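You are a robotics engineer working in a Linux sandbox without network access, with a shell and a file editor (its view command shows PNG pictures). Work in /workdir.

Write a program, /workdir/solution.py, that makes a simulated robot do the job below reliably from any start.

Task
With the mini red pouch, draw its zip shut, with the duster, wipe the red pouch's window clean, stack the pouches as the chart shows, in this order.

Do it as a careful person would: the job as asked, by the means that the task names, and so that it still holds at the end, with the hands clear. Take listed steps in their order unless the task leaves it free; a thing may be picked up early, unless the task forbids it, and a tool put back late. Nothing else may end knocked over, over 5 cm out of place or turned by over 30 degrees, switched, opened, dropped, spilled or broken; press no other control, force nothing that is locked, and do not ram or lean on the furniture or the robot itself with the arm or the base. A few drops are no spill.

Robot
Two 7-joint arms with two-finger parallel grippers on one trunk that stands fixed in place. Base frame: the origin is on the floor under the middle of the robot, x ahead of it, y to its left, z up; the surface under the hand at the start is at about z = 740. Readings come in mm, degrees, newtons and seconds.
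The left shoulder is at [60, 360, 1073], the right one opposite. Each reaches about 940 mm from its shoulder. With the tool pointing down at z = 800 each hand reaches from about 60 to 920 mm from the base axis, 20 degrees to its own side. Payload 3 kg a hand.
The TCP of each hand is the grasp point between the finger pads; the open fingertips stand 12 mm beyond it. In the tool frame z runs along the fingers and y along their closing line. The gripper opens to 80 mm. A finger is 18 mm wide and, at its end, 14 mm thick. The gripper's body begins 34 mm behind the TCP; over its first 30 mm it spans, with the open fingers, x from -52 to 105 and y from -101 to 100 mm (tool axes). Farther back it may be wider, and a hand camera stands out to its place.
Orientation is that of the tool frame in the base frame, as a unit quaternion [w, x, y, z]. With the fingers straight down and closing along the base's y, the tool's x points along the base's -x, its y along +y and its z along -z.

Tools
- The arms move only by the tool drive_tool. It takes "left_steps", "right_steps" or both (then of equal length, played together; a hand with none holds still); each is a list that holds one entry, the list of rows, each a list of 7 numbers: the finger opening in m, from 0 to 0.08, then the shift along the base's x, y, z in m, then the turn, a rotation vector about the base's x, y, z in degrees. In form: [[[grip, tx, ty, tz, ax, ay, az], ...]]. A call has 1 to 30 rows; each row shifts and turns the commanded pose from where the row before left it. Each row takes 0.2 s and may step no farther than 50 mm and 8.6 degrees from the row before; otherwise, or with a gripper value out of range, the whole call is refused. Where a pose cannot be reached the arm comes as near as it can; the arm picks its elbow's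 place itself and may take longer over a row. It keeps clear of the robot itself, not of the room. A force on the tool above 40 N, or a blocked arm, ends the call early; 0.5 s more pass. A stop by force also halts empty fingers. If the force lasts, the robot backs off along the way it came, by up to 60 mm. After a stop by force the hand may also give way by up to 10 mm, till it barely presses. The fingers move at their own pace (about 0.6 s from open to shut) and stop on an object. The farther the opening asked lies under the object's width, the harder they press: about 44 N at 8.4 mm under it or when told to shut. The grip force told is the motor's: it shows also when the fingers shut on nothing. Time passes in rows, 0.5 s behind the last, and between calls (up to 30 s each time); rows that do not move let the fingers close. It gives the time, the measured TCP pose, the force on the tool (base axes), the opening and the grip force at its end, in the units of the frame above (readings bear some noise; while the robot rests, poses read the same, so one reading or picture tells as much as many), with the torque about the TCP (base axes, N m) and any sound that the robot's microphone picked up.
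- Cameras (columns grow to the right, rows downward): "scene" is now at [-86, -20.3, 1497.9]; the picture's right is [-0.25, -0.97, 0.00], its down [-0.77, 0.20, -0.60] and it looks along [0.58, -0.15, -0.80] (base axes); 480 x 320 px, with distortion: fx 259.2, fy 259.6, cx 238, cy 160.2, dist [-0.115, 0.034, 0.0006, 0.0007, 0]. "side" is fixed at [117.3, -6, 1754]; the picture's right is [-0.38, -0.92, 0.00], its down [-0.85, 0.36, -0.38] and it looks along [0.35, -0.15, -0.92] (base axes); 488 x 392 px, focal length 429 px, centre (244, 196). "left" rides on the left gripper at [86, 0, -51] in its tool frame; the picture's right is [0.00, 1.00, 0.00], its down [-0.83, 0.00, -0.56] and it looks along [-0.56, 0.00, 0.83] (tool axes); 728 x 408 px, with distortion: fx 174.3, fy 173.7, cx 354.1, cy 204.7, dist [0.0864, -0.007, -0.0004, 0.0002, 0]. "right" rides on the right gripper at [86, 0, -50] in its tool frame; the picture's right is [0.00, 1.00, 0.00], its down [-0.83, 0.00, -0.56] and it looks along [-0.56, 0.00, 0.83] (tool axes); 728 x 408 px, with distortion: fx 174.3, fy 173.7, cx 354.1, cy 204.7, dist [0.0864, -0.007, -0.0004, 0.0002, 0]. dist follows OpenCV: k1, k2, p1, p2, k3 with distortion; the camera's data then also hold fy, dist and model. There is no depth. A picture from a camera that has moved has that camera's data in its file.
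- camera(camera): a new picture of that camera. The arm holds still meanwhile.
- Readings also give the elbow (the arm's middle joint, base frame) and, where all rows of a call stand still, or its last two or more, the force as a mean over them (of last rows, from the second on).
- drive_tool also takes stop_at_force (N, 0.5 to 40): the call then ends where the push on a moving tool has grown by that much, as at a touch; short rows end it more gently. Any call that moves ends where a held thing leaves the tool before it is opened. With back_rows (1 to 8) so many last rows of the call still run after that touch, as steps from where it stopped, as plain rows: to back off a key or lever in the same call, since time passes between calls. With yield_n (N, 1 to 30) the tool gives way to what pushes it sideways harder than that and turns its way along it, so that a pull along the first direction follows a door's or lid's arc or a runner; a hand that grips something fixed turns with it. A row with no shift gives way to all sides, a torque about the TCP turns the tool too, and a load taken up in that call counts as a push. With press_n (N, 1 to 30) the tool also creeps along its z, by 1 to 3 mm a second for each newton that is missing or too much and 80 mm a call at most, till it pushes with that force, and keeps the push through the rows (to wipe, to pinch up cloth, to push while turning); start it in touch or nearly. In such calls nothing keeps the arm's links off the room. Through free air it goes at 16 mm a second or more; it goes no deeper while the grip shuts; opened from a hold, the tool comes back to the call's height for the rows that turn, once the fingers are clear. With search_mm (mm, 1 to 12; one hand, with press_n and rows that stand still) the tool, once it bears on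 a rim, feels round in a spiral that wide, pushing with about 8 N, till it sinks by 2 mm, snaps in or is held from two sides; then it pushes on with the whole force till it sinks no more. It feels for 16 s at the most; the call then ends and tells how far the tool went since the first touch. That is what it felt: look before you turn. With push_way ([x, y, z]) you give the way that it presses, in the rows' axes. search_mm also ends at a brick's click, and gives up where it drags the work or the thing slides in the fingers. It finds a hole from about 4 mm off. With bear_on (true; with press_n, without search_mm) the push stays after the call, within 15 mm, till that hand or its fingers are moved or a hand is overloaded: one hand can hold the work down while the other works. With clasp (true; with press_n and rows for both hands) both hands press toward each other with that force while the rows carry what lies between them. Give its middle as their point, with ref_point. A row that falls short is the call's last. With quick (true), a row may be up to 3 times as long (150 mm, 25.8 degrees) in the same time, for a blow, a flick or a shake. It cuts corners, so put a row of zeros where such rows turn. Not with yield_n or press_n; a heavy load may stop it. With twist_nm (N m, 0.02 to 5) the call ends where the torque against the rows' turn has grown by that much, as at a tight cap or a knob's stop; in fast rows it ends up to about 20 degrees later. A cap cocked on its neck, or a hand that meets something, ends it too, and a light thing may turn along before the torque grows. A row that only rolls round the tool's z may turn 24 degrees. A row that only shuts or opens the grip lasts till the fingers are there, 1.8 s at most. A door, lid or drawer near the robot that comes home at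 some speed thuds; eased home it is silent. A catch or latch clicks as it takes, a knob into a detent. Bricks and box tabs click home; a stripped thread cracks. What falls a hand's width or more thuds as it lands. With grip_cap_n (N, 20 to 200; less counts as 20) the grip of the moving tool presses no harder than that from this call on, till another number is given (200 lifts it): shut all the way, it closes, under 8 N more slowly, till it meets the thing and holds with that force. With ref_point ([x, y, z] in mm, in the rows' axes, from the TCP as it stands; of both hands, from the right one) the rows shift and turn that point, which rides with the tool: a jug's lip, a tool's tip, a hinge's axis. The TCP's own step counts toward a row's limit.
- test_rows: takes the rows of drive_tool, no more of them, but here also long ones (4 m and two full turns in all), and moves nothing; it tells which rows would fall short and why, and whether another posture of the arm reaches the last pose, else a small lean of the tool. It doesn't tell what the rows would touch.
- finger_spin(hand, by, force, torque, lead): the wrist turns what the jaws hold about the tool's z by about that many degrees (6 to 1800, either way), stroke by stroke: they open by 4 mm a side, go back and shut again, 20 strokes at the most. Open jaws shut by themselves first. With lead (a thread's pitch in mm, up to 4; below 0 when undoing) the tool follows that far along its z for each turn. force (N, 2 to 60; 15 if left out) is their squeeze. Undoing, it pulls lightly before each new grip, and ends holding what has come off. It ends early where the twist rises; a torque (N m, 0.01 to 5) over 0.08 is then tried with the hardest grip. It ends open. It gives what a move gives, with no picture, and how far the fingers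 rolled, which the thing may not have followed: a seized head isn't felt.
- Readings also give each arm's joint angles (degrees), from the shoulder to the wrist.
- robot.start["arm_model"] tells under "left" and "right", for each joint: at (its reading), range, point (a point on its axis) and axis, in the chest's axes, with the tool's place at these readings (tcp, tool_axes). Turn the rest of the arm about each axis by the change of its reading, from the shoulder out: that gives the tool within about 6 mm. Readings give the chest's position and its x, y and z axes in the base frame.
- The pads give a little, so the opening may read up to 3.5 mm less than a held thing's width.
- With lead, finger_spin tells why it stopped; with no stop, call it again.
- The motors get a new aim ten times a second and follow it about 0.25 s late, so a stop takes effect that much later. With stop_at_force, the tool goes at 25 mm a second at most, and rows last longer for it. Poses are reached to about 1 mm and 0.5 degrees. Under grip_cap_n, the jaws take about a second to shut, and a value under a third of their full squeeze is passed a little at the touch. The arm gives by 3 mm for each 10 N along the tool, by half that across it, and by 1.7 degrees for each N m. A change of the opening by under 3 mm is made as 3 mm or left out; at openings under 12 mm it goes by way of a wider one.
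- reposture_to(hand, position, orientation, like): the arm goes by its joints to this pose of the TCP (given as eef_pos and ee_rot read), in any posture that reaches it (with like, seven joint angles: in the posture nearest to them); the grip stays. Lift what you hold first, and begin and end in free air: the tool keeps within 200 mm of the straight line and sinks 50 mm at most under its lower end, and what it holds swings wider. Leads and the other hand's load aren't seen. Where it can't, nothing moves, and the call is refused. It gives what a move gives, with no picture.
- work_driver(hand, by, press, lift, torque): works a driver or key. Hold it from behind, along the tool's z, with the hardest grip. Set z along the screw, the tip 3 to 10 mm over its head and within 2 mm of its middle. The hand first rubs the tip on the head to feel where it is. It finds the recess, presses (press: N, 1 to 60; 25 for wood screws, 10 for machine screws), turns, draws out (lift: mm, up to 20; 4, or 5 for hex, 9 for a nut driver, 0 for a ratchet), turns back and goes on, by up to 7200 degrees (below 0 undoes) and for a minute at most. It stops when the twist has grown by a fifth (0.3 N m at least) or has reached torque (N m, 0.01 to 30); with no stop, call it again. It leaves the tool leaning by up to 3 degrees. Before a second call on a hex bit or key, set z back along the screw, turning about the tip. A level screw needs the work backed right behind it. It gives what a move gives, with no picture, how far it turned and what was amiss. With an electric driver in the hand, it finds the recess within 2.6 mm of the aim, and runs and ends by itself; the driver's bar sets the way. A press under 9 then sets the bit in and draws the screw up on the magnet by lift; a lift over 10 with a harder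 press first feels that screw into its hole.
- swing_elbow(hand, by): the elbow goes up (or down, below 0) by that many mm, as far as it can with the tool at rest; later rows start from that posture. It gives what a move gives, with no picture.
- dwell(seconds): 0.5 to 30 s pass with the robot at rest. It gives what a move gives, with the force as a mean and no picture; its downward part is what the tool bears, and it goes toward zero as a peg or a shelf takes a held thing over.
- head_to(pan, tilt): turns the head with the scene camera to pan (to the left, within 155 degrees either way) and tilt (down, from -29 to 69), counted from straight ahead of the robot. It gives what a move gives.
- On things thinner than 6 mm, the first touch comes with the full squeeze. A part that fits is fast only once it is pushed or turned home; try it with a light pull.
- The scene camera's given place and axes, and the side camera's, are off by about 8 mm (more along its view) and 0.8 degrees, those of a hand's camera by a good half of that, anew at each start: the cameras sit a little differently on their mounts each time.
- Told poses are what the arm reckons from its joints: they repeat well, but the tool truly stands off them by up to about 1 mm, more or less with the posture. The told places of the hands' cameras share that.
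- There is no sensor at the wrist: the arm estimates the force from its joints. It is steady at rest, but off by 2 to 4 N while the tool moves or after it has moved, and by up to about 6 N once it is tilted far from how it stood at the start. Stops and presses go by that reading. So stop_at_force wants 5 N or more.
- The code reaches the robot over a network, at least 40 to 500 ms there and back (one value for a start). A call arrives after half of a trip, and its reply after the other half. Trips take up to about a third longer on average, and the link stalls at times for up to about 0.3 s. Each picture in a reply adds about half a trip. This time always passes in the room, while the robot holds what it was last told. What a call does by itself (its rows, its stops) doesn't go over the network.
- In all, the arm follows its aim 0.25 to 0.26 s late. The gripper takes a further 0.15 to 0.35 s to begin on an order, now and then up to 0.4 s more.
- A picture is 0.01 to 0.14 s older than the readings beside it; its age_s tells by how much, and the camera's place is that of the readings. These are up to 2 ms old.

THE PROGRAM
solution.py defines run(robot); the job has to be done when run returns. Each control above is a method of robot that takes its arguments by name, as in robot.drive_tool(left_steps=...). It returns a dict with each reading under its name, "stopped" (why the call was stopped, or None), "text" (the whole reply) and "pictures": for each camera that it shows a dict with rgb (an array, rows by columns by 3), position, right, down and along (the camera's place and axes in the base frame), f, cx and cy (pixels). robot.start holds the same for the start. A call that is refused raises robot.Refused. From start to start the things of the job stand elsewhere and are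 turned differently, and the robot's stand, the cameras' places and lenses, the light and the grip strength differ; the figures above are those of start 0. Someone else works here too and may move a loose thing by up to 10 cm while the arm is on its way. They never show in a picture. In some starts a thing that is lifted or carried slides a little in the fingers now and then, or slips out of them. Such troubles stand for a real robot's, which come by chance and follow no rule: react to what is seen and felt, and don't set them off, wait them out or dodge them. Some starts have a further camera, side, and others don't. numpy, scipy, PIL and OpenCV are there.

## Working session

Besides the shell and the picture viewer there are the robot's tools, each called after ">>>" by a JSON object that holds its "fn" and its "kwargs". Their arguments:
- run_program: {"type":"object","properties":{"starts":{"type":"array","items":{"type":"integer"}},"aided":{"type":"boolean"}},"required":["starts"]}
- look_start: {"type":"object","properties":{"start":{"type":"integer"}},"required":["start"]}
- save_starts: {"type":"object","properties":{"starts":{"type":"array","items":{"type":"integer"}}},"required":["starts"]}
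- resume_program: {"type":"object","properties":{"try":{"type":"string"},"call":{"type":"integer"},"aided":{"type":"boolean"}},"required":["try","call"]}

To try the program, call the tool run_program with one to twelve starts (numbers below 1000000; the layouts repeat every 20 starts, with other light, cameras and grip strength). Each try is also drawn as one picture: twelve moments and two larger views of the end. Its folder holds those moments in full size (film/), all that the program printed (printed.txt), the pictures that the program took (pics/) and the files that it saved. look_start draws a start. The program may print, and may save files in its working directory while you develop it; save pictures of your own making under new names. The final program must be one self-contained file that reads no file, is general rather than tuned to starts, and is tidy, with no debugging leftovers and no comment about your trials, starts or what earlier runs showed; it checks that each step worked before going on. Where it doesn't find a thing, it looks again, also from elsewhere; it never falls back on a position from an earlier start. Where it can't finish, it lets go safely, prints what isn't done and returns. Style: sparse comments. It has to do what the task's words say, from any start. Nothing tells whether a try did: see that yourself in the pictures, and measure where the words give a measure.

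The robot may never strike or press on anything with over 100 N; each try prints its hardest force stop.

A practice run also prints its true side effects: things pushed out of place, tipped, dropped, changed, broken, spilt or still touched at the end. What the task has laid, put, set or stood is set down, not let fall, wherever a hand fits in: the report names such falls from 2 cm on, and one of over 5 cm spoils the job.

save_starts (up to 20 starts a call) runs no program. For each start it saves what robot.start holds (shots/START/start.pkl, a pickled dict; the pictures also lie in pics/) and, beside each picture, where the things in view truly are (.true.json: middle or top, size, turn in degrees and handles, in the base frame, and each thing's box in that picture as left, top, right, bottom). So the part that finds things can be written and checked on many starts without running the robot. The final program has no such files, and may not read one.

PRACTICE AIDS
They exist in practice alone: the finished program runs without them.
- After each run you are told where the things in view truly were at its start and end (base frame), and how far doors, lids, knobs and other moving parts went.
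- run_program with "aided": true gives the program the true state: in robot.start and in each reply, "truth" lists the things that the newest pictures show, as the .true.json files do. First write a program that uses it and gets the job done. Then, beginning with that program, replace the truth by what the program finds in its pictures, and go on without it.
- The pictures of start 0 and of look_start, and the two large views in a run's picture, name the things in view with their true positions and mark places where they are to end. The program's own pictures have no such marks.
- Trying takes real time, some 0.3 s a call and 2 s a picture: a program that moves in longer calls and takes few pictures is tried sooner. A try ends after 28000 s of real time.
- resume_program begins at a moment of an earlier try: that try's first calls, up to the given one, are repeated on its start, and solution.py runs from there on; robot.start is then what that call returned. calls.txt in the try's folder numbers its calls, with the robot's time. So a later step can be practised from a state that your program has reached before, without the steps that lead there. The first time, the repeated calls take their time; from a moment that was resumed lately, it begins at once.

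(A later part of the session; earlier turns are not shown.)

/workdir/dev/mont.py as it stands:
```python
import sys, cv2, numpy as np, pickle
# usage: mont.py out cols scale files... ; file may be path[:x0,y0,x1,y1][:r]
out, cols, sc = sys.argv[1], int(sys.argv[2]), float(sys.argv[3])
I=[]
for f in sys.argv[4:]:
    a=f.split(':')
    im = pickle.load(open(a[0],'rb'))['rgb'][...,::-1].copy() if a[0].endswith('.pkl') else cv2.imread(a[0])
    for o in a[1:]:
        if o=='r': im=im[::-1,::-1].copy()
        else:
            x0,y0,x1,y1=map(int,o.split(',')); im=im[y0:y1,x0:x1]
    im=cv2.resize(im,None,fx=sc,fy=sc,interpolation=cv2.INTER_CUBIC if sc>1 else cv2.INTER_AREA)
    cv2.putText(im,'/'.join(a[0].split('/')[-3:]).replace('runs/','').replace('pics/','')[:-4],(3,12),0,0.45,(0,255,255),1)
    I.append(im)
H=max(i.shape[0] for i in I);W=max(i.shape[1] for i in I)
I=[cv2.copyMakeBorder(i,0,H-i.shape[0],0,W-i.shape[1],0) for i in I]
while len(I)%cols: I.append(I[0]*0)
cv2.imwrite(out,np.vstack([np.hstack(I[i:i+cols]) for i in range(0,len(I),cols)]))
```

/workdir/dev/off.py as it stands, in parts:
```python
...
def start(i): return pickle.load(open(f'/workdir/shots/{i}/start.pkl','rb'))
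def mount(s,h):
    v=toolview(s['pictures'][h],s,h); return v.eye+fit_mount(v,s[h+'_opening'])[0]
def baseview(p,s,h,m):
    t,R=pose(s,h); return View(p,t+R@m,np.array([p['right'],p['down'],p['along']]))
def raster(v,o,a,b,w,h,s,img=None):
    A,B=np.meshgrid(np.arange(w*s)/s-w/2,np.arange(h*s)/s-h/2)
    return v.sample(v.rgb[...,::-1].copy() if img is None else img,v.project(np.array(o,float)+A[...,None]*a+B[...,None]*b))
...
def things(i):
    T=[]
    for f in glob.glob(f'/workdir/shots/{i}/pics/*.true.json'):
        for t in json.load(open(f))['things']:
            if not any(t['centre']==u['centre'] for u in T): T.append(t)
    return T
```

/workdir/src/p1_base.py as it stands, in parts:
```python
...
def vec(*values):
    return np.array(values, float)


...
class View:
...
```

View /workdir/tmp/m1.png

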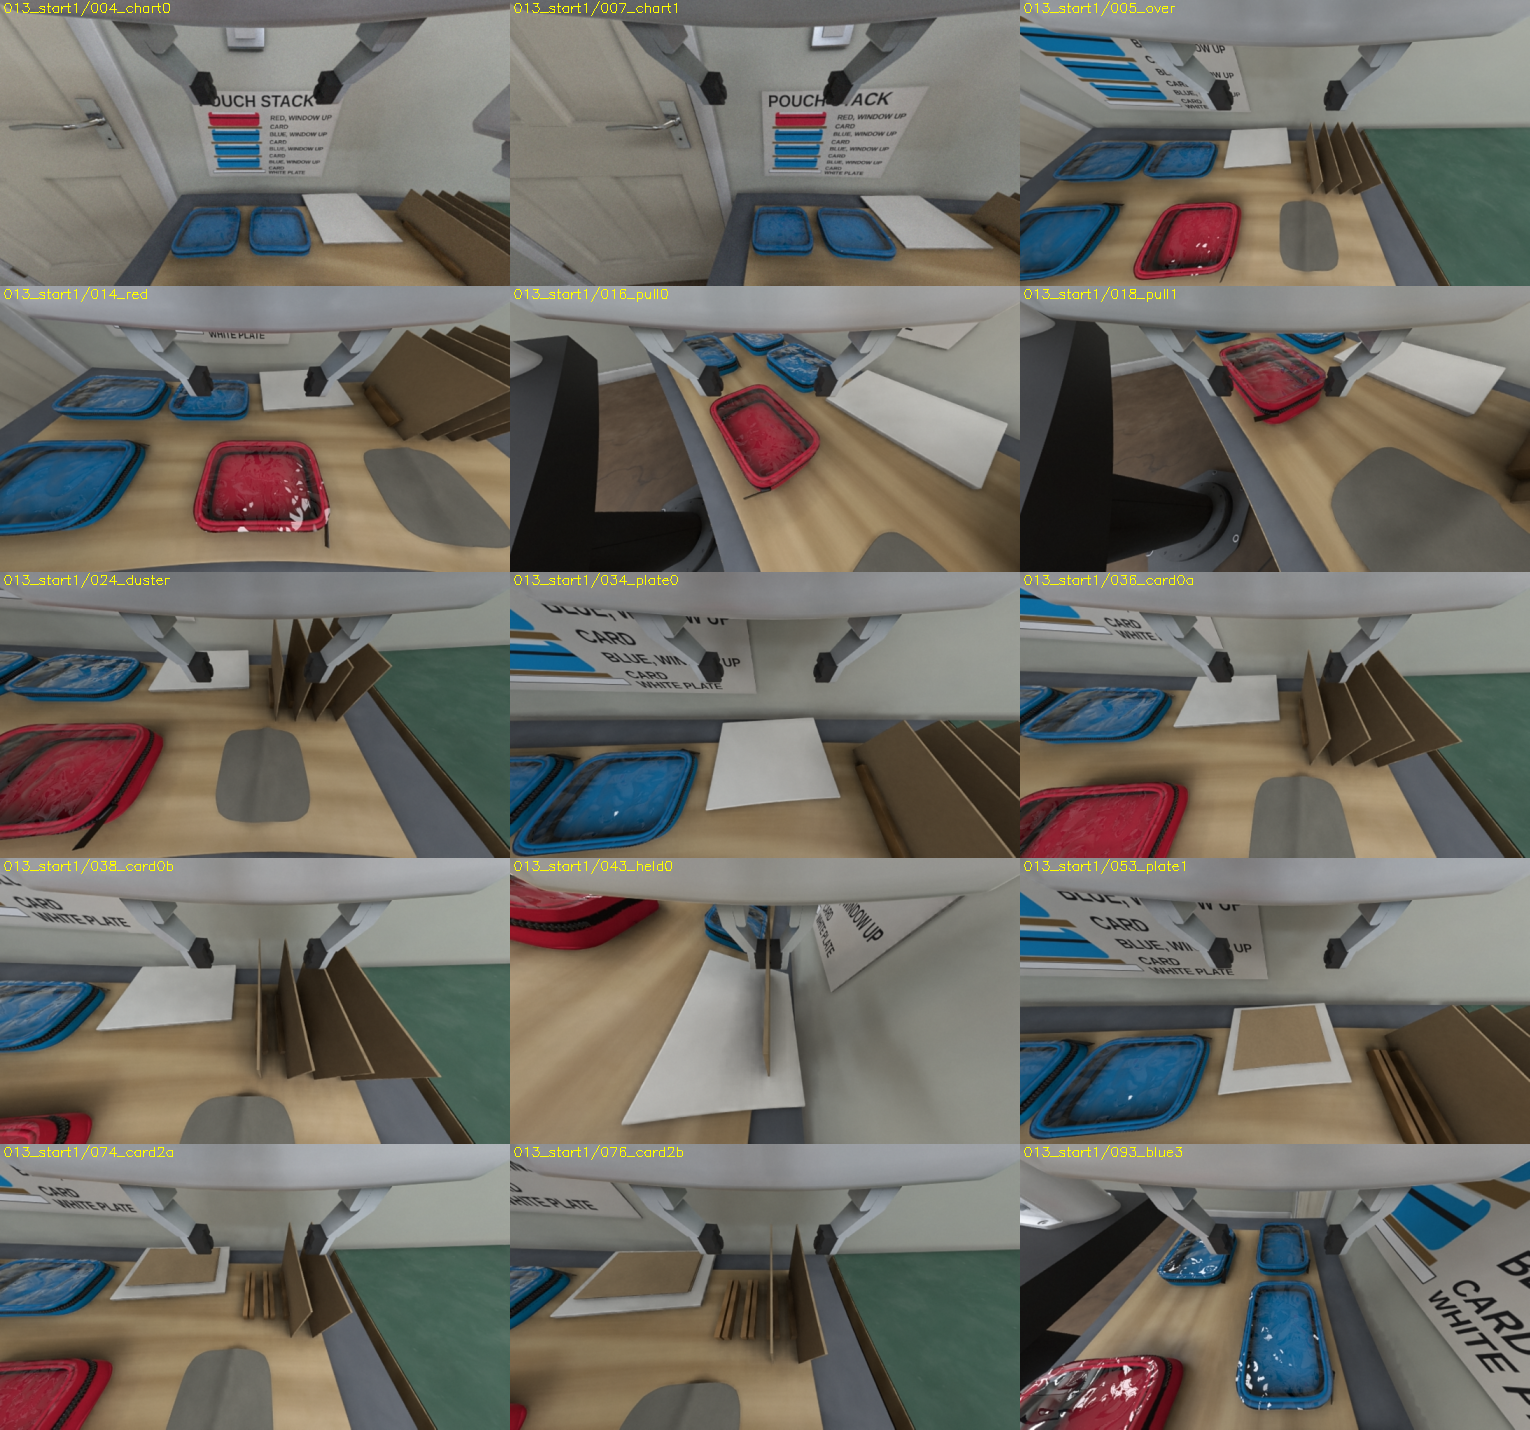

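```bash
cd /workdir && cat > tmp/t.py <<'E'
exec(open('dev/off.py').read())
S={}
for i in range(20):
    s=start(i); T=things(i); B=np.array([t for t in T if 'board' in t['name']][0]['centre'])*(1,1,0); P=[t for t in T if 'plate' in t['name']][0]['centre']
    for cam in ('right','scene'):
        p=s['pictures'][cam]
        v=baseview(p,s,'right',mount(s,'right')) if cam=='right' else View(p,np.array(p['position']),np.array([p['right'],p['down'],p['along']]))
        if cam=='scene' or i==11: continue
        pts=dict(wood=B+(-85,-140,749),wood2=B+(-85,-330,749),duster=B+(-85,-230,752),plate=vec(P[0]-20,P[1]+20,757),table=B+(-60,-400,740),red=B+(-85,-10,783),blue=B+(90,108,772),green=B+(0,-600,740))
        c={k:np.median(raster(v,q,X,Y,24,24,1,v.log).reshape(-1,3),0) for k,q in pts.items()}
        for k,l in c.items(): S.setdefault(k,[]).append([l[0]-l[1],l[2]-l[1],l[0]-l[2],l[1],(l[0]-l[2])-(c['wood'][0]-c['wood'][2]),l[1]-c['wood'][1]])
print('R-G B-G R-B G dRB dG')
for k,a in S.items(): print(k,np.min(a,0),np.median(a,0),np.max(a,0))
E
python tmp/t.py;  f(){ ls runs/013_start$1/*_$2.pkl; }; python dev/mont.py tmp/m1.png 3 1.05 $(f 0 head) $(f 1 head) $(f 9 head)
```

```text
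R-G B-G R-B G dRB dG
wood [ 0.09 -0.31  0.3   4.73  0.    0.  ] [ 0.13 -0.25  0.37  5.1   0.    0.  ] [ 0.2  -0.19  0.49  5.36  0.    0.  ]
wood2 [ 0.11 -0.33  0.34  4.76  0.01 -0.14] [ 0.14 -0.27  0.41  5.03  0.04 -0.06] [ 0.21 -0.21  0.53  5.25  0.07  0.03]
duster [-0.03 -0.13 -0.01  4.46 -0.31 -0.41] [ 0.02 -0.06  0.1   4.73 -0.29 -0.37] [ 0.1  -0.01  0.21  4.96 -0.25 -0.28]
plate [-0.04 -0.06 -0.08  5.04 -0.38  0.07] [-0.   -0.01  0.01  5.33 -0.37  0.21] [ 0.07  0.04  0.12  5.48 -0.34  0.31]
table [-0.09  0.01 -0.22  4.37 -0.52 -0.53] [-0.04  0.07 -0.11  4.63 -0.48 -0.45] [ 0.04  0.13  0.01  4.83 -0.44 -0.36]
red [ 0.74  0.05  0.67  3.83  0.27 -1.26] [ 1.03  0.18  0.84  4.08  0.47 -1.02] [ 1.24  0.33  0.98  4.45  0.58 -0.8 ]
blue [-0.99  0.19 -1.36  4.35 -1.75 -0.54] [-0.59  0.3  -0.89  4.67 -1.24 -0.42] [-0.29  0.39 -0.48  4.87 -0.94 -0.31]
green [-0.35 -0.19 -0.28  4.44 -0.58 -0.54] [-0.3  -0.13 -0.18  4.68 -0.55 -0.39] [-0.23 -0.07 -0.05  4.85 -0.51 -0.29]
```

View /workdir/tmp/m1.png

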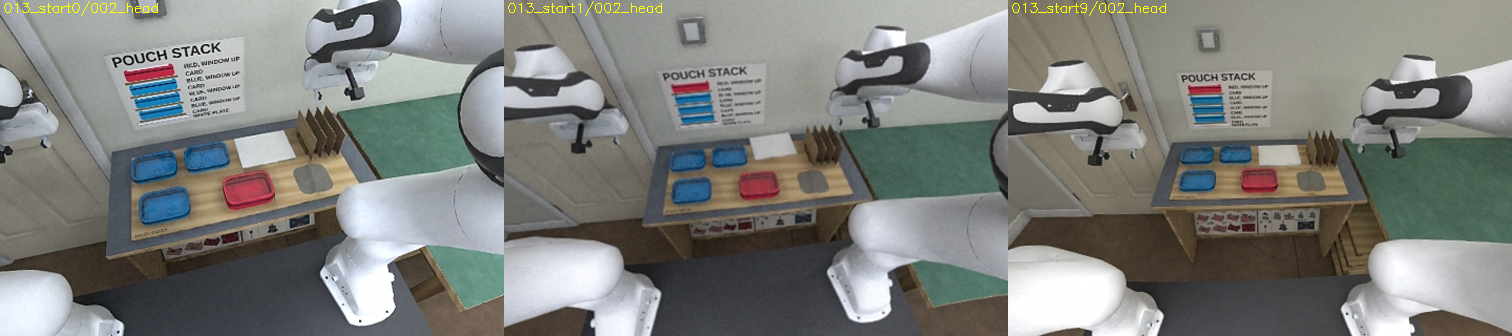

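```bash
cd /workdir; ls; ls src dev runs; wc -l src/* dev/*; cat src/p1_base.py
```

```text
dev
pics
runs
shots
solution.py
src
start0
tmp
dev:
e1.py
e10.py
e11.py
e2.py
e3.py
e4.py
e5.py
e6.py
e7.py
e8.py
e9.py
geo.py
kin.py
lib0.py
lib1.py
mont.py
off.py
trace.py

runs:
002_start5
003_start5
004_start5
005_start5
006_start5
007_start5
008_start5
009_start5
010_start5
011_start5
012_start5
013_start0
013_start1
013_start9

src:
p1_base.py
p3_arm.py
  122 src/p1_base.py
  157 src/p3_arm.py
   25 dev/e1.py
   35 dev/e10.py
   59 dev/e11.py
   35 dev/e2.py
   24 dev/e3.py
   18 dev/e4.py
   16 dev/e5.py
   26 dev/e6.py
   30 dev/e7.py
   16 dev/e8.py
   59 dev/e9.py
   32 dev/geo.py
   27 dev/kin.py
   83 dev/lib0.py
   85 dev/lib1.py
   18 dev/mont.py
   28 dev/off.py
   30 dev/trace.py
  925 total
"""Zip the red pouch shut, wipe its window, and stack cards and pouches on the plate."""
import itertools
from collections import namedtuple

import cv2
import numpy as np
from scipy import ndimage
from scipy.spatial.transform import Rotation

X, Y, Z = np.eye(3)
DOWN = np.diag([-1.0, 1.0, -1.0])
TIP = 12.0


# ---------------------------------------------------------------- geometry

def vec(*values):
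    return np.array(values, float)


def norm(v):
    return float(np.linalg.norm(v))


def turn(axis, degrees):
    return Rotation.from_rotvec(np.radians(degrees) * axis).as_matrix()


def rotvec(rot):
    return Rotation.from_matrix(rot).as_rotvec(degrees=True)


def heading(degrees):
    a = np.radians(degrees)
    return np.stack([np.cos(a), np.sin(a), np.zeros_like(a)], -1)


def wrap(angle, about=0.0, period=180.0):
    return about + (angle - about + period / 2) % period - period / 2


def at_height(point, z):
    return vec(point[0], point[1], z)


def tool(yaw, pitch=0.0, roll=0.0):
    """Fingers down; pitch leans the hand to its camera's side, roll along its closing line."""
    return turn(Z, yaw) @ turn(Y, -pitch) @ turn(X, -roll) @ DOWN


def search(score, start, spans, steps, rounds=4):
    """Coarse-to-fine grid search; score takes one candidate per row."""
    best, steps = np.array(start, float), np.array(steps, float)
    counts = np.ceil(np.array(spans) / steps).astype(int)
    for _ in range(rounds):
        grid = best + np.array(list(itertools.product(*(range(-n, n + 1) for n in counts)))) * steps
        values = np.concatenate([score(grid[i:i + 1000]) for i in range(0, len(grid), 1000)])
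        best, steps, counts = grid[values.argmax()], steps / 2, np.minimum(2 * counts, 2)
    return best, float(values.max())


# ---------------------------------------------------------------- pictures

class View:
    def __init__(self, picture, eye, axes):
        self.rgb = np.asarray(picture['rgb'], np.float32)
        self.log = np.log(cv2.GaussianBlur(self.rgb, (0, 0), 0.7) + 8)
        self.eye, self.axes = eye, axes
        self.focal = vec(picture['f'], picture.get('fy', picture['f']))
        self.centre = vec(picture['cx'], picture['cy'])
        self.dist = picture.get('dist', [0.0] * 5)
        self.free = np.ones(self.rgb.shape[:2], np.float32)

    def project(self, points):
        local = (points - self.eye) @ self.axes.T
        depth = np.maximum(local[..., 2], 1e-3)
        x, y = local[..., 0] / depth, local[..., 1] / depth
        k1, k2, p1, p2, k3 = self.dist
        x, y = np.clip(x, -9, 9), np.clip(y, -9, 9)
        r = np.minimum(x * x + y * y, 7)
        u = x * k + 2 * p1 * x * y + p2 * (r + 2 * x * x)
        v = y * k + 2 * p2 * x * y + p1 * (r + 2 * y * y)
        return np.stack([u, v], -1) * self.focal + self.centre

    @staticmethod
    def sample(image, pixels):
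        return cv2.remap(image, pixels.astype(np.float32), None, cv2.INTER_LINEAR)

    def across(self, image, points, way, gap):
        """The image on both sides of a line through the points, and where both sides show."""
        pixels = self.project(points)
        along = self.project(points + way) - pixels
        side = along[..., ::-1] * (gap, -gap) / (np.linalg.norm(along, axis=-1, keepdims=True) + 1e-9)
        seen = self.sample(self.free, pixels + side) * self.sample(self.free, pixels - side) > 0.99
        return self.sample(image, pixels + side), self.sample(image, pixels - side), seen


def polyline(corners, spacing):
    points, ways = [], []
    for a, b in zip(corners, corners[1:]):
        n = max(2, round(norm(b - a) / spacing))
        points += [a + (b - a) * (i + 0.5) / n for i in range(n)]
        ways += [(b - a) / norm(b - a)] * n
    return np.array(points), np.array(ways)


PAD = [(8.7, 0, 12), (8.7, 9.5, 12), (9.5, 9.5, -3), (-9.5, 9.5, -3), (-9.5, 0, -3), (-9.0, 0, 9)]


def fit_mount(view, opening):
    """How far the camera sits off its told place, from the outline of the black pads (tool axes)."""
    pad = np.array(PAD) + Y * opening / 2
    points, ways = map(np.vstack, zip(polyline(pad, 2), polyline(pad[::-1] * (1, -1, 1), 2)))
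    grey = view.log.max(axis=2)

    def score(shifts, gap):
        outside, inside, seen = view.across(grey, points - shifts[:, None], ways, gap)
        return (np.tanh(outside - inside) * seen).mean(axis=1)

    shift, quality = search(lambda s: score(s, 3.0), (0, 0, 0), (12, 12, 12), (2, 1.5, 1.5), 2)
    return search(lambda s: score(s, 0.7), shift, (2, 2, 2), (0.5, 0.5, 0.5), 3)[0], quality
```

```bash
cd /workdir; cat src/p3_arm.py; cat dev/trace.py; cat dev/off.py
```

```text
# ---------------------------------------------------------------- arms

class Trouble(Exception):
    pass


Goal = namedtuple('Goal', 'pos angles grip pace', defaults=(None, None, None, 45.0))


def box(xs, ys, zs):
    return np.array(list(itertools.product(xs, ys, zs)), float)


HAND = np.vstack([box((-24, 24), (-102, 102), (-34,)), box((-32, 32), (-104, 104), (-60, -100)),
                  box((-52,), (-25, 25), (-52, -100)), box((108,), (-22, 22), (-38, -85))]
                 + [54 * heading(np.arange(0.0, 360, 45)) - Z * back for back in (160, 295)])


def finger(opening):
    return np.vstack([box((-10, 10), (-1, 15), (13, -4)), box((-11, 11), (14, 27), (-18, -36))]) + Y * opening / 2


class Arm:
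    def __init__(self, rig, side):
        self.rig, self.side = rig, side
        self.sign = 1 if side == 'left' else -1
        self.shoulder = vec(60, 360 * self.sign, 1073)
        self.angles, self.grip, self.mount = np.zeros(3), 80.0, None
        self.sync()

    def reading(self, name):
        return np.array(self.rig.state[f'{self.side}_{name}'], float)

    @property
    def opening(self):
        return float(self.reading('opening'))

    def measured(self):
        return self.reading('eef_pos'), Rotation.from_quat(np.roll(self.reading('ee_rot'), -1)).as_matrix()

    def sync(self):
        self.pos, rot = self.measured()
        yaw, pitch, roll = Rotation.from_matrix(rot @ DOWN).as_euler('ZYX', degrees=True)
        self.angles = vec(wrap(yaw, self.angles[0], 360), -pitch, -roll)

    def error(self):
        pos, rot = self.measured()
        return max(norm(pos - self.pos), 2 * norm(rotvec(rot @ tool(*self.angles).T)))

    def rows(self, goals):
        rows = []
        for goal in goals:
            pos = self.pos if goal.pos is None else goal.pos
            angles = self.angles if goal.angles is None else vec(*goal.angles)
            self.grip = self.grip if goal.grip is None else goal.grip
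            n = int(max(norm(pos - self.pos) / goal.pace, norm(angles - self.angles) / 7.5) + 0.999) or 1
            for p, a in zip(np.linspace(self.pos, pos, n + 1)[1:], np.linspace(self.angles, angles, n + 1)[1:]):
                p = p - X * max(0.0, self.rig.past_wall(p, a))
                shift, spin = p - self.pos, rotvec(tool(*a) @ tool(*self.angles).T)
                parts = int(max(norm(shift) / 49, norm(spin) / 8.5)) + 1
                rows += [np.r_[self.grip / 1000, shift / parts / 1000, spin / parts].tolist()] * parts
                self.pos, self.angles = p, a
        return rows

    def follow(self, goals, **options):
        return self.rig.drive({self: goals}, **options)

    def move(self, pos=None, angles=None, grip=None, pace=45.0, rest=0, **options):
        return self.follow([Goal(pos, angles, grip, pace)] + [Goal()] * rest, **options)

    def route(self, pos, angles, grip=None, over=0.0):
        """Up, across and down."""
        clear = max(self.rig.clear, over)
        goals = [Goal(at_height(self.pos, clear))] if self.pos[2] < clear - 1 else []
        goals.append(Goal(at_height(pos, max(pos[2], clear)), angles, grip))
        return goals + ([Goal(pos)] if pos[2] < clear else [])

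    def travel(self, pos, angles, grip=None, over=0.0):
        self.follow(self.route(pos, angles, grip, over))

    def park_route(self):
        return self.route(vec(440, 400 * self.sign, 1050), (0, 0, 0))

    def eye_at(self, eye, angles):
        return eye - tool(*angles) @ self.mount

    def calibrate(self, picture):
        pos, rot = self.measured()
        view = View(picture, (picture['position'] - pos) @ rot, picture_axes(picture) @ rot)
        shift, quality = fit_mount(view, self.opening)
        self.mount = view.eye + shift
        return quality > 0.55

    def look(self):
        picture = self.rig.picture(self.side)
        pos, rot = self.measured()
        return hand_view(picture, pos, rot, self.mount, self.opening)


def picture_axes(picture):
    return vec(picture['right'], picture['down'], picture['along'])


def hand_view(picture, pos, rot, mount, opening):
    view = View(picture, pos + rot @ mount, picture_axes(picture))
    body = box((-24, 26), np.linspace(-104, 104, 9), (-32, -50))
    for part in (finger(opening), finger(opening) * (1, -1, 1), body):
        hull = cv2.convexHull(view.project(pos + part @ rot.T).astype(np.int32))
        cv2.fillConvexPoly(view.free, hull, 0)
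    return view


class Rig:
    def __init__(self, robot):
        self.robot, self.state = robot, dict(robot.start)
        self.wall, self.clear = np.inf, 900.0
        self.left, self.right = Arm(self, 'left'), Arm(self, 'right')

    def call(self, name, **arguments):
        try:
            reply = getattr(self.robot, name)(**arguments)
        except self.robot.Refused as refusal:
            raise Trouble(f'{name} was refused: {refusal}')
        self.state.update(reply)
        return reply

    def picture(self, camera):
        return self.call('camera', camera=camera)['pictures'][camera]

    def overview(self):
        picture = self.picture('scene')
        return View(picture, vec(*picture['position']), picture_axes(picture))

    def past_wall(self, pos, angles):
        return pos[0] + (HAND @ tool(*angles)[0]).max() + 12 - self.wall

    def drive(self, plans, slack=6.0, **options):
        """Plays the goals of one or both arms; tells whether an expected touch ended them."""
        rows = {arm: arm.rows(goals) for arm, goals in plans.items()}
        count = max(map(len, rows.values()))
        for arm in rows:
            rows[arm] += [[arm.grip / 1000] + [0.0] * 6] * (count - len(rows[arm]))
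        for i in range(0, count, 30):
            steps = {f'{arm.side}_steps': [rows[arm][i:i + 30]] for arm in rows}
            stopped = self.call('drive_tool', **steps, **options)['stopped']
            if stopped:
                break
        feels = 'stop_at_force' in options or 'press_n' in options
        error = max(arm.error() for arm in rows)
        if stopped or feels or error > slack:
            for arm in rows:
                arm.sync()
            if not feels:
                raise Trouble(stopped or f'the arm fell {error:.0f} mm short')
        return bool(stopped)


# ---- development tracing
import pickle as _pk, time as _tm, sys as _sys
np.set_printoptions(suppress=True, precision=1, linewidth=220)
_call = Rig.call
_N = [0]; _T0 = _tm.time(); _SEEN = {}
def _traced(self, name, **a):
    o = _call(self, name, **a); _N[0] += 1
    f = _sys._getframe(1); names = []
    while f and f.f_code.co_name != 'run':
        if f.f_code.co_name not in ('drive', 'follow', 'move', 'picture', 'look', 'attempt', '<lambda>', '<listcomp>', '<genexpr>'): names.append(f.f_code.co_name)
        f = f.f_back
    tag = '.'.join(names[::-1][-3:])
    if name == 'camera':
        c = a['camera']; arm = getattr(self, c, None); tag = getattr(self, 'tag', None) or tag; self.tag = None
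        _pk.dump({**o['pictures'][c], 'cam': c, 'mount': arm and arm.mount, 'truth': o.get('truth'), 'read': {k: v for k, v in self.state.items() if k not in ('pictures', 'arm_model')}}, open(f'{_N[0]:03d}_{tag}.pkl', 'wb'))
        print(f'[{_N[0]}] pic {c} {tag}')
    else:
        for arm in (self.left, self.right):
            if arm.side + '_steps' in a or a.get('hand') == arm.side:
                print(f"[{_N[0]}] t={o.get('t')} r={_tm.time()-_T0:.0f} {tag} {arm.side[0]} {arm.reading('eef_pos')} a={np.round(arm.angles).astype(int)} e={arm.error():.1f} F={arm.reading('contact_force')} o={arm.opening} g={arm.reading('gripper_force')} q={np.round(arm.reading('joint angles')).astype(int)}" + (f" STOP {o['stopped']}" if o.get('stopped') else '') + (f" SND {o['sound']}" if o.get('sound') else ''))
    for t in o.get('truth') or []:
        key = (t['name'], *t['centre'], t.get('yaw'), t.get('tilt'))
        if not any(k[0] == key[0] and max(abs(np.array(k[1:4]) - key[1:4])) < 2 and k[4:] == key[4:] for k in _SEEN):
            _SEEN[key] = 1
            print('        T', t['name'], [int(v) for v in t['centre']], t.get('yaw', ''), t.get('tilt', ''), t.get('top_z', ''), [[int(v) for v in c[:2]] for c in t.get('corners', [])] or '')
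    return o
Rig.call = _traced
def truth(rig, name): return [t for t in rig.state.get('truth') or [] if name in t['name']]
exec(open('/workdir/src/p1_base.py').read())
import pickle,time,glob,json
np.set_printoptions(suppress=True,precision=2,linewidth=200)
def pose(s,h):
    w,x,y,z=s[h+'_ee_rot']; return np.array(s[h+'_eef_pos']),Rotation.from_quat([x,y,z,w]).as_matrix()
def toolview(p,s,h):
    t,R=pose(s,h)
    return View(p,R.T@(p['position']-t),np.array([p['right'],p['down'],p['along']])@R)
def start(i): return pickle.load(open(f'/workdir/shots/{i}/start.pkl','rb'))
def mount(s,h):
    v=toolview(s['pictures'][h],s,h); return v.eye+fit_mount(v,s[h+'_opening'])[0]
def baseview(p,s,h,m):
    t,R=pose(s,h); return View(p,t+R@m,np.array([p['right'],p['down'],p['along']]))
def raster(v,o,a,b,w,h,s,img=None):
    A,B=np.meshgrid(np.arange(w*s)/s-w/2,np.arange(h*s)/s-h/2)
    return v.sample(v.rgb[...,::-1].copy() if img is None else img,v.project(np.array(o,float)+A[...,None]*a+B[...,None]*b))
def mont(I,cols,name='/workdir/tmp/m1.png'):
    I=[np.clip(i if i.ndim==3 else np.dstack([i]*3),0,255).astype(np.uint8) for i in I]
    H=max(i.shape[0] for i in I);W=max(i.shape[1] for i in I)
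    I=[cv2.copyMakeBorder(i,0,H-i.shape[0],0,W-i.shape[1],0) for i in I]
    while len(I)%cols: I.append(I[0]*0)
    cv2.imwrite(name,np.vstack([np.hstack(I[i:i+cols]) for i in range(0,len(I),cols)]))
def things(i):
    T=[]
    for f in glob.glob(f'/workdir/shots/{i}/pics/*.true.json'):
        for t in json.load(open(f))['things']:
            if not any(t['centre']==u['centre'] for u in T): T.append(t)
    return T
```

```bash
cd /workdir; cat dev/e11.py; cat dev/e7.py; cat dev/e9.py; cat dev/e10.py; cat dev/kin.py
```

```text
def run(robot):
    rig = Rig(robot); L, R = rig.left, rig.right
    for a in (L, R): print(a.calibrate(robot.start['pictures'][a.side]), a.mount)
    B = vec(*truth(rig, 'board')[0]['centre'][:2], 0); rig.wall = B[0] + 235
    pl = truth(rig, 'plate')[0]; P = vec(*pl['centre'][:2], 757); va = wrap(pl['yaw'] + 90, -10)
    red = B + (-85, 0, 0); du = B + (-85, -230, 0)
    def pic(a, tag): rig.tag = tag; a.look()
    def above(a, p, h, yaw, back, tag, g=80):
        a.travel(a.eye_at(p + Z * h - heading(yaw) * back, (yaw, 0, 0)), (yaw, 0, 0), g); pic(a, tag)
    def safe(f, *a, **k):
        try: f(*a, **k)
        except Trouble as e: print('   TROUBLE', e)
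    safe(rig.drive, {L: L.park_route(), R: R.park_route()}); rig.tag = 'head'; rig.overview()
    safe(rig.drive, {L: L.route(red + (60, 150, 1130), (0, 30, 0)), R: R.route(red + (90, -170, 1040), (0, 0, 0))}); pic(L, 'chart0'); pic(R, 'over')
    safe(L.travel, red + (60, 320, 1130), (0, 30, 0)); pic(L, 'chart1')
    safe(above, L, B + (90, 295, 773), 170, -90, 55, 'blue2l')
    safe(L.travel, B + (45, 295, 820), (-90, 0, 0)); safe(L.travel, B + (45, 108, 820), (-90, 0, 0))
    safe(L.follow, L.park_route())
    safe(above, R, red + Z * 785, 170, 0, 40, 'red')
    piv = red + (-34, -76, 773)
    safe(above, R, piv, 150, 55, 25, 'pull0')
    safe(R.move, piv - 13 * heading(55.) + Z * 50, (55, 0, 0)); pic(R, 'pull1')
    safe(R.move, piv - 13 * heading(90.) + Z * 50, (90, 0, 0))
    safe(L.travel, red + (-5, 33, 825), (-50, 17, 0))
    safe(R.follow, [Goal(red + (25, -89, 823), (90, 0, 0), pace=10), Goal(red + (64, -48, 823), (155, 0, 0), pace=10)])
    safe(L.travel, red + (0, 230, 950), (-90, 0, 0))
    safe(above, R, du + Z * 750, 190, 0, 40, 'duster')
    safe(R.travel, du + Z * 795, (0, 0, 0))
    safe(R.travel, red + (0, -35, 825), (90, 20, 0), 0)
    safe(L.travel, red + (0, 55, 825), (-90, 20, 0))
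    safe(R.follow, [Goal(red + (x, y, 825), pace=19) for x, y in [(0, -58), (30, -58), (30, -7), (-30, -7), (-30, -58)]])
    safe(R.follow, R.park_route())
    safe(L.travel, red + Z * 825, (0, 0, 0)); safe(L.move, None, (-180, 0, 0))
    safe(L.follow, L.park_route())
    for k in range(3):
        safe(above, R, P, 230, 0, 70, f'plate{k}')
        pl = truth(rig, 'plate')[0]; P = vec(*pl['centre'][:2], 757 + 2 * k); va = wrap(pl['yaw'] + 90, -10); v = heading(va)
        T = B + (70, -253 - 36 * k, 859)
        safe(above, R, T + Y * 45, 110, 0, 125, f'card{k}a')
        safe(R.travel, T + (0, 0, 35), (0, 0, 0)); pic(R, f'card{k}b')
        T = vec(*max((t['centre'] for t in truth(rig, 'card') if t['tilt'] > 80), key=lambda c: c[1])[:2], 859)
        safe(R.follow, [Goal(T + Z * 25, grip=14), Goal(), Goal(), Goal(), Goal(), Goal(), Goal(T - Z * 12, pace=12)])
        safe(R.move, grip=0, rest=2)
        safe(R.move, T + Z * 25, pace=15)
        psi = [21, 28, 35][k]; F = P + 50 * v
        safe(R.travel, F + 2 * Z - tool(va + 90, 0, psi)[:, 2] * 98, (va + 90, 0, psi), over=975); pic(R, f'held{k}')
        def at(th, r, roll, w, push=0):
            Lp = F + push * v + r * (Z * np.cos(np.radians(th)) - v * np.sin(np.radians(th)))
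            return Goal(Lp - tool(va + 90, 0, roll) @ vec(0, w / 2, 3), (va + 90, 0, roll), pace=8)
        safe(R.move, grip=14, rest=2)
        safe(R.move, F - tool(va + 90, 0, psi)[:, 2] * 105.5, pace=5)
        safe(R.move, grip=80, rest=2)
        for th, roll in ((62, psi), (70, min(psi, 26)), (77, 17), (83, 8)):
            safe(R.follow, [at(th, 110, roll, 80)])
        safe(R.follow, [at(83, 110, 8, 80, -10)])
    safe(above, R, P, 230, 0, 70, 'plate3')
    for n, o in (('blue3', (90, 108)), ('blue1', (-75, 270))):
        safe(above, R, B + (*o, 773), 170, 90, 55, n); safe(R.travel, B + (o[0] - 45, o[1], 820), (90, 0, 0))
    safe(R.follow, R.park_route())
def track(s, off):
    a, bb, r = 49.5, 73, 24
    if s <= a - r: return V(s, -bb - off, 0), 90
    s -= a - r
    if s <= r * np.pi / 2:
        t = s / r
        return V(a - r + (r + off) * np.sin(t), -bb + r - (r + off) * np.cos(t), 0), 90 + np.degrees(t)
    return V(a + off, -bb + r + s - r * np.pi / 2, 0), 180
def run(robot):
    b = Bot(robot); b.grip['right'] = 0
    c = V(473, -41, 0); N = 'mini red pouch'; P = Rz(3)
    RL = Rz(-50) @ rot('y', -17) @ DOWN
    b.go('left', c + V(-5, 33, 830), RL, g=50)
    b.go('left', c + V(-5, 33, 772), speed=8); tr(b, N, c)
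    o = b.go('left', wait=4, press_n=22, bear_on=True, push_way=[0, 0, -1]); tr(b, N, c); print(o['text'][:300])
    b.pic('left', 'd4l')
    def at(s):
        p, a = track(s, 3); a = min(a, 155)
        return (c + P @ (p + Rz(a) @ V(-13, 0, 0)) + V(0, 0, 766), P @ Rz(a) @ DOWN)
    S = [-25, 45, 63, 72, 81, 90]
    for i in range(5):
        b.path('right', [at(s) for s in np.arange(S[i], S[i + 1] + 1, 4.5)], speed=8, wait=2); tr(b, N, c)
        b.pic('right', f'd5_{i}')
        if np.linalg.norm(b.F('right')) > 9: break
    b.go('right', *at(68), speed=6); tr(b, N, c)
    b.go('right', g=14, wait=3); b.pic('right', 'd6'); tr(b, N, c)
    b.by('right', (15, -10, 5), speed=10)
    b.by('left', (0, 0, 70), speed=15)
    b.by('left', (0, 200, 70))
    b.go('right', c + V(50, -50, 815), Rz(165) @ rot('y', -15) @ DOWN); b.pic('right', 'd7'); tr(b, N, c)
Z = V(0, 0, 1)
def leaned(v, tilt):
    return rot(np.cross(v, Z), tilt) @ Rz(90 + np.degrees(np.arctan2(v[1], v[0]))) @ DOWN
def card(b, T, P, v, floor, tag, pics=True):
    h = 'right'; C = 'packing card'
    b.go(h, T + V(0, 1, 110), DOWN, 14)
    b.go(h, T + V(0, 1, 25), DOWN, 14)
    b.go(h, T + V(0, 1, -15), speed=12)
    b.go(h, g=0, wait=2, grip_cap_n=200); tr(b, C, T)
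    b.path(h, [(T + V(0, 1, 15),), (T + V(0, 1, 115),)], speed=25)
    psi = 21
    F = P + 42 * v + 2 * Z
    R = leaned(v, psi); p = F - R[:, 2] * 95
    b.path(h, [(V(p[0], p[1], T[2] + 115), R), (p + 20 * Z,)])
    b.go(h, p, speed=7)
    if pics: b.pic('left', tag + '0l'); b.pic('right', tag + '0')
    tr(b, C, P)
    b.go(h, g=80, wait=2)
    if pics: b.pic('left', tag + '1l')
    tr(b, C, P)
    F = F - 2 * Z
    def at(th, push=0):
        k = (th - psi - 22) / (90 - psi - 22)
        R = leaned(v, psi + (12 - psi) * k)
        L = F + push * v + 106 * (Z * np.cos(np.radians(th)) - v * np.sin(np.radians(th)))
        return (L - R @ V(0, 40, -3), R)
    end = 80 if floor else 87
    for i, (a, e) in enumerate([(psi + 22, 60), (60, 72), (72, end)]):
        b.path(h, [at(t) for t in np.linspace(a, e, 5)[1:]])
        if pics: b.pic('right', f'{tag}2_{i}')
        tr(b, C, P)
    b.go(h, *at(end, 13), speed=4); tr(b, C, P)
    if pics: b.pic('right', tag + '3'); b.pic('left', tag + '3l')
    b.go(h, *at(end, -8), speed=6); tr(b, C, P)
    b.by(h, 80 * Z); tr(b, C, P)
    if pics: b.pic('right', tag + '4')
def run(robot):
    b = Bot(robot); v = V(1, 0, 0); P = V(640, -145, 757); B = 'mini blue pouch'
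    RL = Rz(-90) @ rot('y', -15) @ DOWN
    side = camat(P + V(-20, 280, 100), RL)
    b.go('left', V(side[0], side[1], 1000), RL)
    b.go('left', side, RL)
    card(b, V(625, -292.5, 859), P, v, True, 'k')
    b.path('left', [(side + 80 * Z,), (side + V(0, 220, 60),)])
    c = V(645, 68, 0); R = leaned(v, 0); h = 'right'
    g = c + V(-44.5, 0, 768)
    b.go(h, g + 100 * Z, R, 30); b.pic(h, 'p0')
    b.go(h, g + 25 * Z)
    b.go(h, g, speed=8); tr(b, B, c)
    b.go(h, g=0, wait=3, grip_cap_n=20); b.pic(h, 'p1'); tr(b, B, c)
    b.go(h, g + V(10, 0, 40), speed=10); tr(b, B, c)
    b.go(h, g + V(20, 0, 120), speed=15, wait=3); b.pic(h, 'p2'); b.pic('left', 'p2l'); tr(b, B, c)
    q = V(P[0] - 44.5, P[1], 778)
    b.both([(side + V(0, 0, 60),), (side,)], [(q + V(12, 0, 110),)], speed=25); tr(b, B, P)
    for i, d in enumerate([(12, 0, 60), (8, 0, 40), (2, 0, 20), (0, 0, 2)]):
        b.go(h, q + V(*d), speed=8); b.pic('left', f'p3_{i}'); tr(b, B, P)
    b.go(h, g=30, wait=3); tr(b, B, P)
    b.by(h, 80 * Z, speed=15); b.pic(h, 'p4'); t = tr(b, B, P)
    card(b, V(625, -328.5, 859), V(t['centre'][0], t['centre'][1] + 2, t['top_z']), v, False, 'm')
Z = V(0, 0, 1)
def run(robot):
    b = Bot(robot)
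    c = V(472, -41, 0); N = 'mini red pouch'; d = V(470, -270, 0); D = 'duster'; BO = 'pouch batch board'
    b.go('right', V(470, -150, 900), Rz(90) @ DOWN, 40)
    b.go('right', d + V(0, 0, 900), DOWN)
    b.go('right', d + V(0, 0, 790))
    b.go('right', d + V(0, 0, 762.5), speed=8)
    b.go('right', g=0, wait=3); b.pic('scene'); tr(b, D, d); tr(b, N, c)
    b.go('right', d + V(0, 0, 890), speed=25)
    RL = Rz(-90) @ rot('y', -24) @ DOWN; RR = Rz(90) @ rot('y', -20) @ DOWN
    b.go('right', c + V(0, -110, 890), RR)
    b.go('left', c + V(0, 62, 840), RL, 44)
    b.go('left', c + V(0, 62, 800))
    b.go('left', c + V(0, 62, 779), speed=7, wait=2); tr(b, N, c); b.pic('left', 'w0l')
    b.go('right', c + V(0, -35, 860))
    b.go('right', c + V(0, -35, 789), speed=12, wait=2); tr(b, N, c); b.pic('left', 'w1l'); b.pic('right', 'w1')
    def lane(x): return [(c + V(x, -58, 790),), (c + V(x, -2, 786),), (c + V(x, -58, 790),)]
    for i, x in enumerate([0, 15, 30, -15, -30]):
        b.path('right', lane(x), speed=19); tr(b, N, c); tr(b, D, c)
        if i in (2, 4): b.pic('left', f'w2l_{i}'); b.pic('right', f'w2_{i}')
    b.by('right', 90 * Z, speed=25); tr(b, N, c)
    b.by('left', 40 * Z, speed=15); tr(b, N, c); tr(b, BO, c)
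    b.go('right', d + V(0, -20, 900), Rz(45) @ DOWN)
    b.go('left', c + V(0, 0, 830), DOWN, 80); b.pic('left', 'w3l')
    b.go('left', c + V(0, 0, 785), speed=10, wait=2); tr(b, N, c)
    for a in (-60, -120, -180):
        b.go('left', None, Rz(a) @ DOWN); tr(b, N, c); tr(b, BO, c)
    b.by('left', 50 * Z, speed=15); b.pic('left', 'w4l'); tr(b, N, c); tr(b, BO, c)
    b.go('left', c + V(0, 100, 880), RL)
    b.go('right', d + V(0, 0, 890), DOWN)
    b.go('right', d + V(0, 0, 820)); b.pic('right', 'w5'); tr(b, D, d)
    b.go('right', d + V(0, 0, 765), speed=10); tr(b, D, d)
    b.go('right', g=40, wait=2); tr(b, D, d)
    b.by('right', 90 * Z, speed=25); b.pic('right', 'w6'); tr(b, D, d)
import numpy as np, pickle
from scipy.spatial.transform import Rotation as Rot
from scipy.spatial import cKDTree
from lib0 import rot, Rz, DOWN, V, rotvec
AM = pickle.load(open('/workdir/shots/5/start.pkl','rb'))['arm_model']
def rod(a,t):
    K=np.array([[0,-a[2],a[1]],[a[2],0,-a[0]],[-a[1],a[0],0]]); return np.eye(3)+np.sin(t)*K+(1-np.cos(t))*K@K
def fk(h,q):
    m=AM[h]; R=np.eye(3); t=V(0,0,1073); P=[];A=[]
    for i in range(7):
        p=np.array(m['point'][i]); a=np.array(m['axis'][i]); a=a/np.linalg.norm(a)
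        P.append(R@p+t); A.append(R@a)
        r=rod(a,np.radians(q[i]-m['at'][i])); t=t+R@(p-r@p); R=R@r
    return R@np.array(m['tcp'])+t, R@np.array(m['tool_axes']).T, np.array(P), np.array(A)
def jac(h,q):
    p,R,P,A=fk(h,q); return p,R,np.vstack([np.cross(A,p-P).T/1000,A.T])
def box(x,y,z,s=8):
    g=[np.linspace(a,b,int(abs(b-a)/s)+2) for a,b in (x,y,z)]
    X=np.stack(np.meshgrid(*g,indexing='ij'),-1); m=np.ones(X.shape[:3],bool); m[1:-1,1:-1,1:-1]=False
    return X[m]
def cyl(r,z0,z1):
    a,z=np.meshgrid(np.linspace(0,2*np.pi,36),np.arange(z0,z1+1,8)); return np.c_[r*np.cos(a).ravel(),r*np.sin(a).ravel(),z.ravel()]
HAND=np.vstack([box((-24,24),(-102,102),(-34,-60)),box((-32,32),(-104,104),(-60,-100)),box((-52,-30),(-25,25),(-52,-100)),box((62,108),(-22,22),(-36,-85)),box((30,70),(-10,10),(-70,-110)),cyl(47,-160,-100),cyl(54,-295,-160)])
def hand(p,R,g=0):
    f=np.vstack([box((-9,9),(g/2,g/2+15),(12,-8),4),box((-10,10),(g/2,g/2+26),(-18,-34),4)])
    return np.vstack([HAND,f,f*[1,-1,1]])@R.T+p
def dist(a,b): return cKDTree(a).query(b)[0].min()
```

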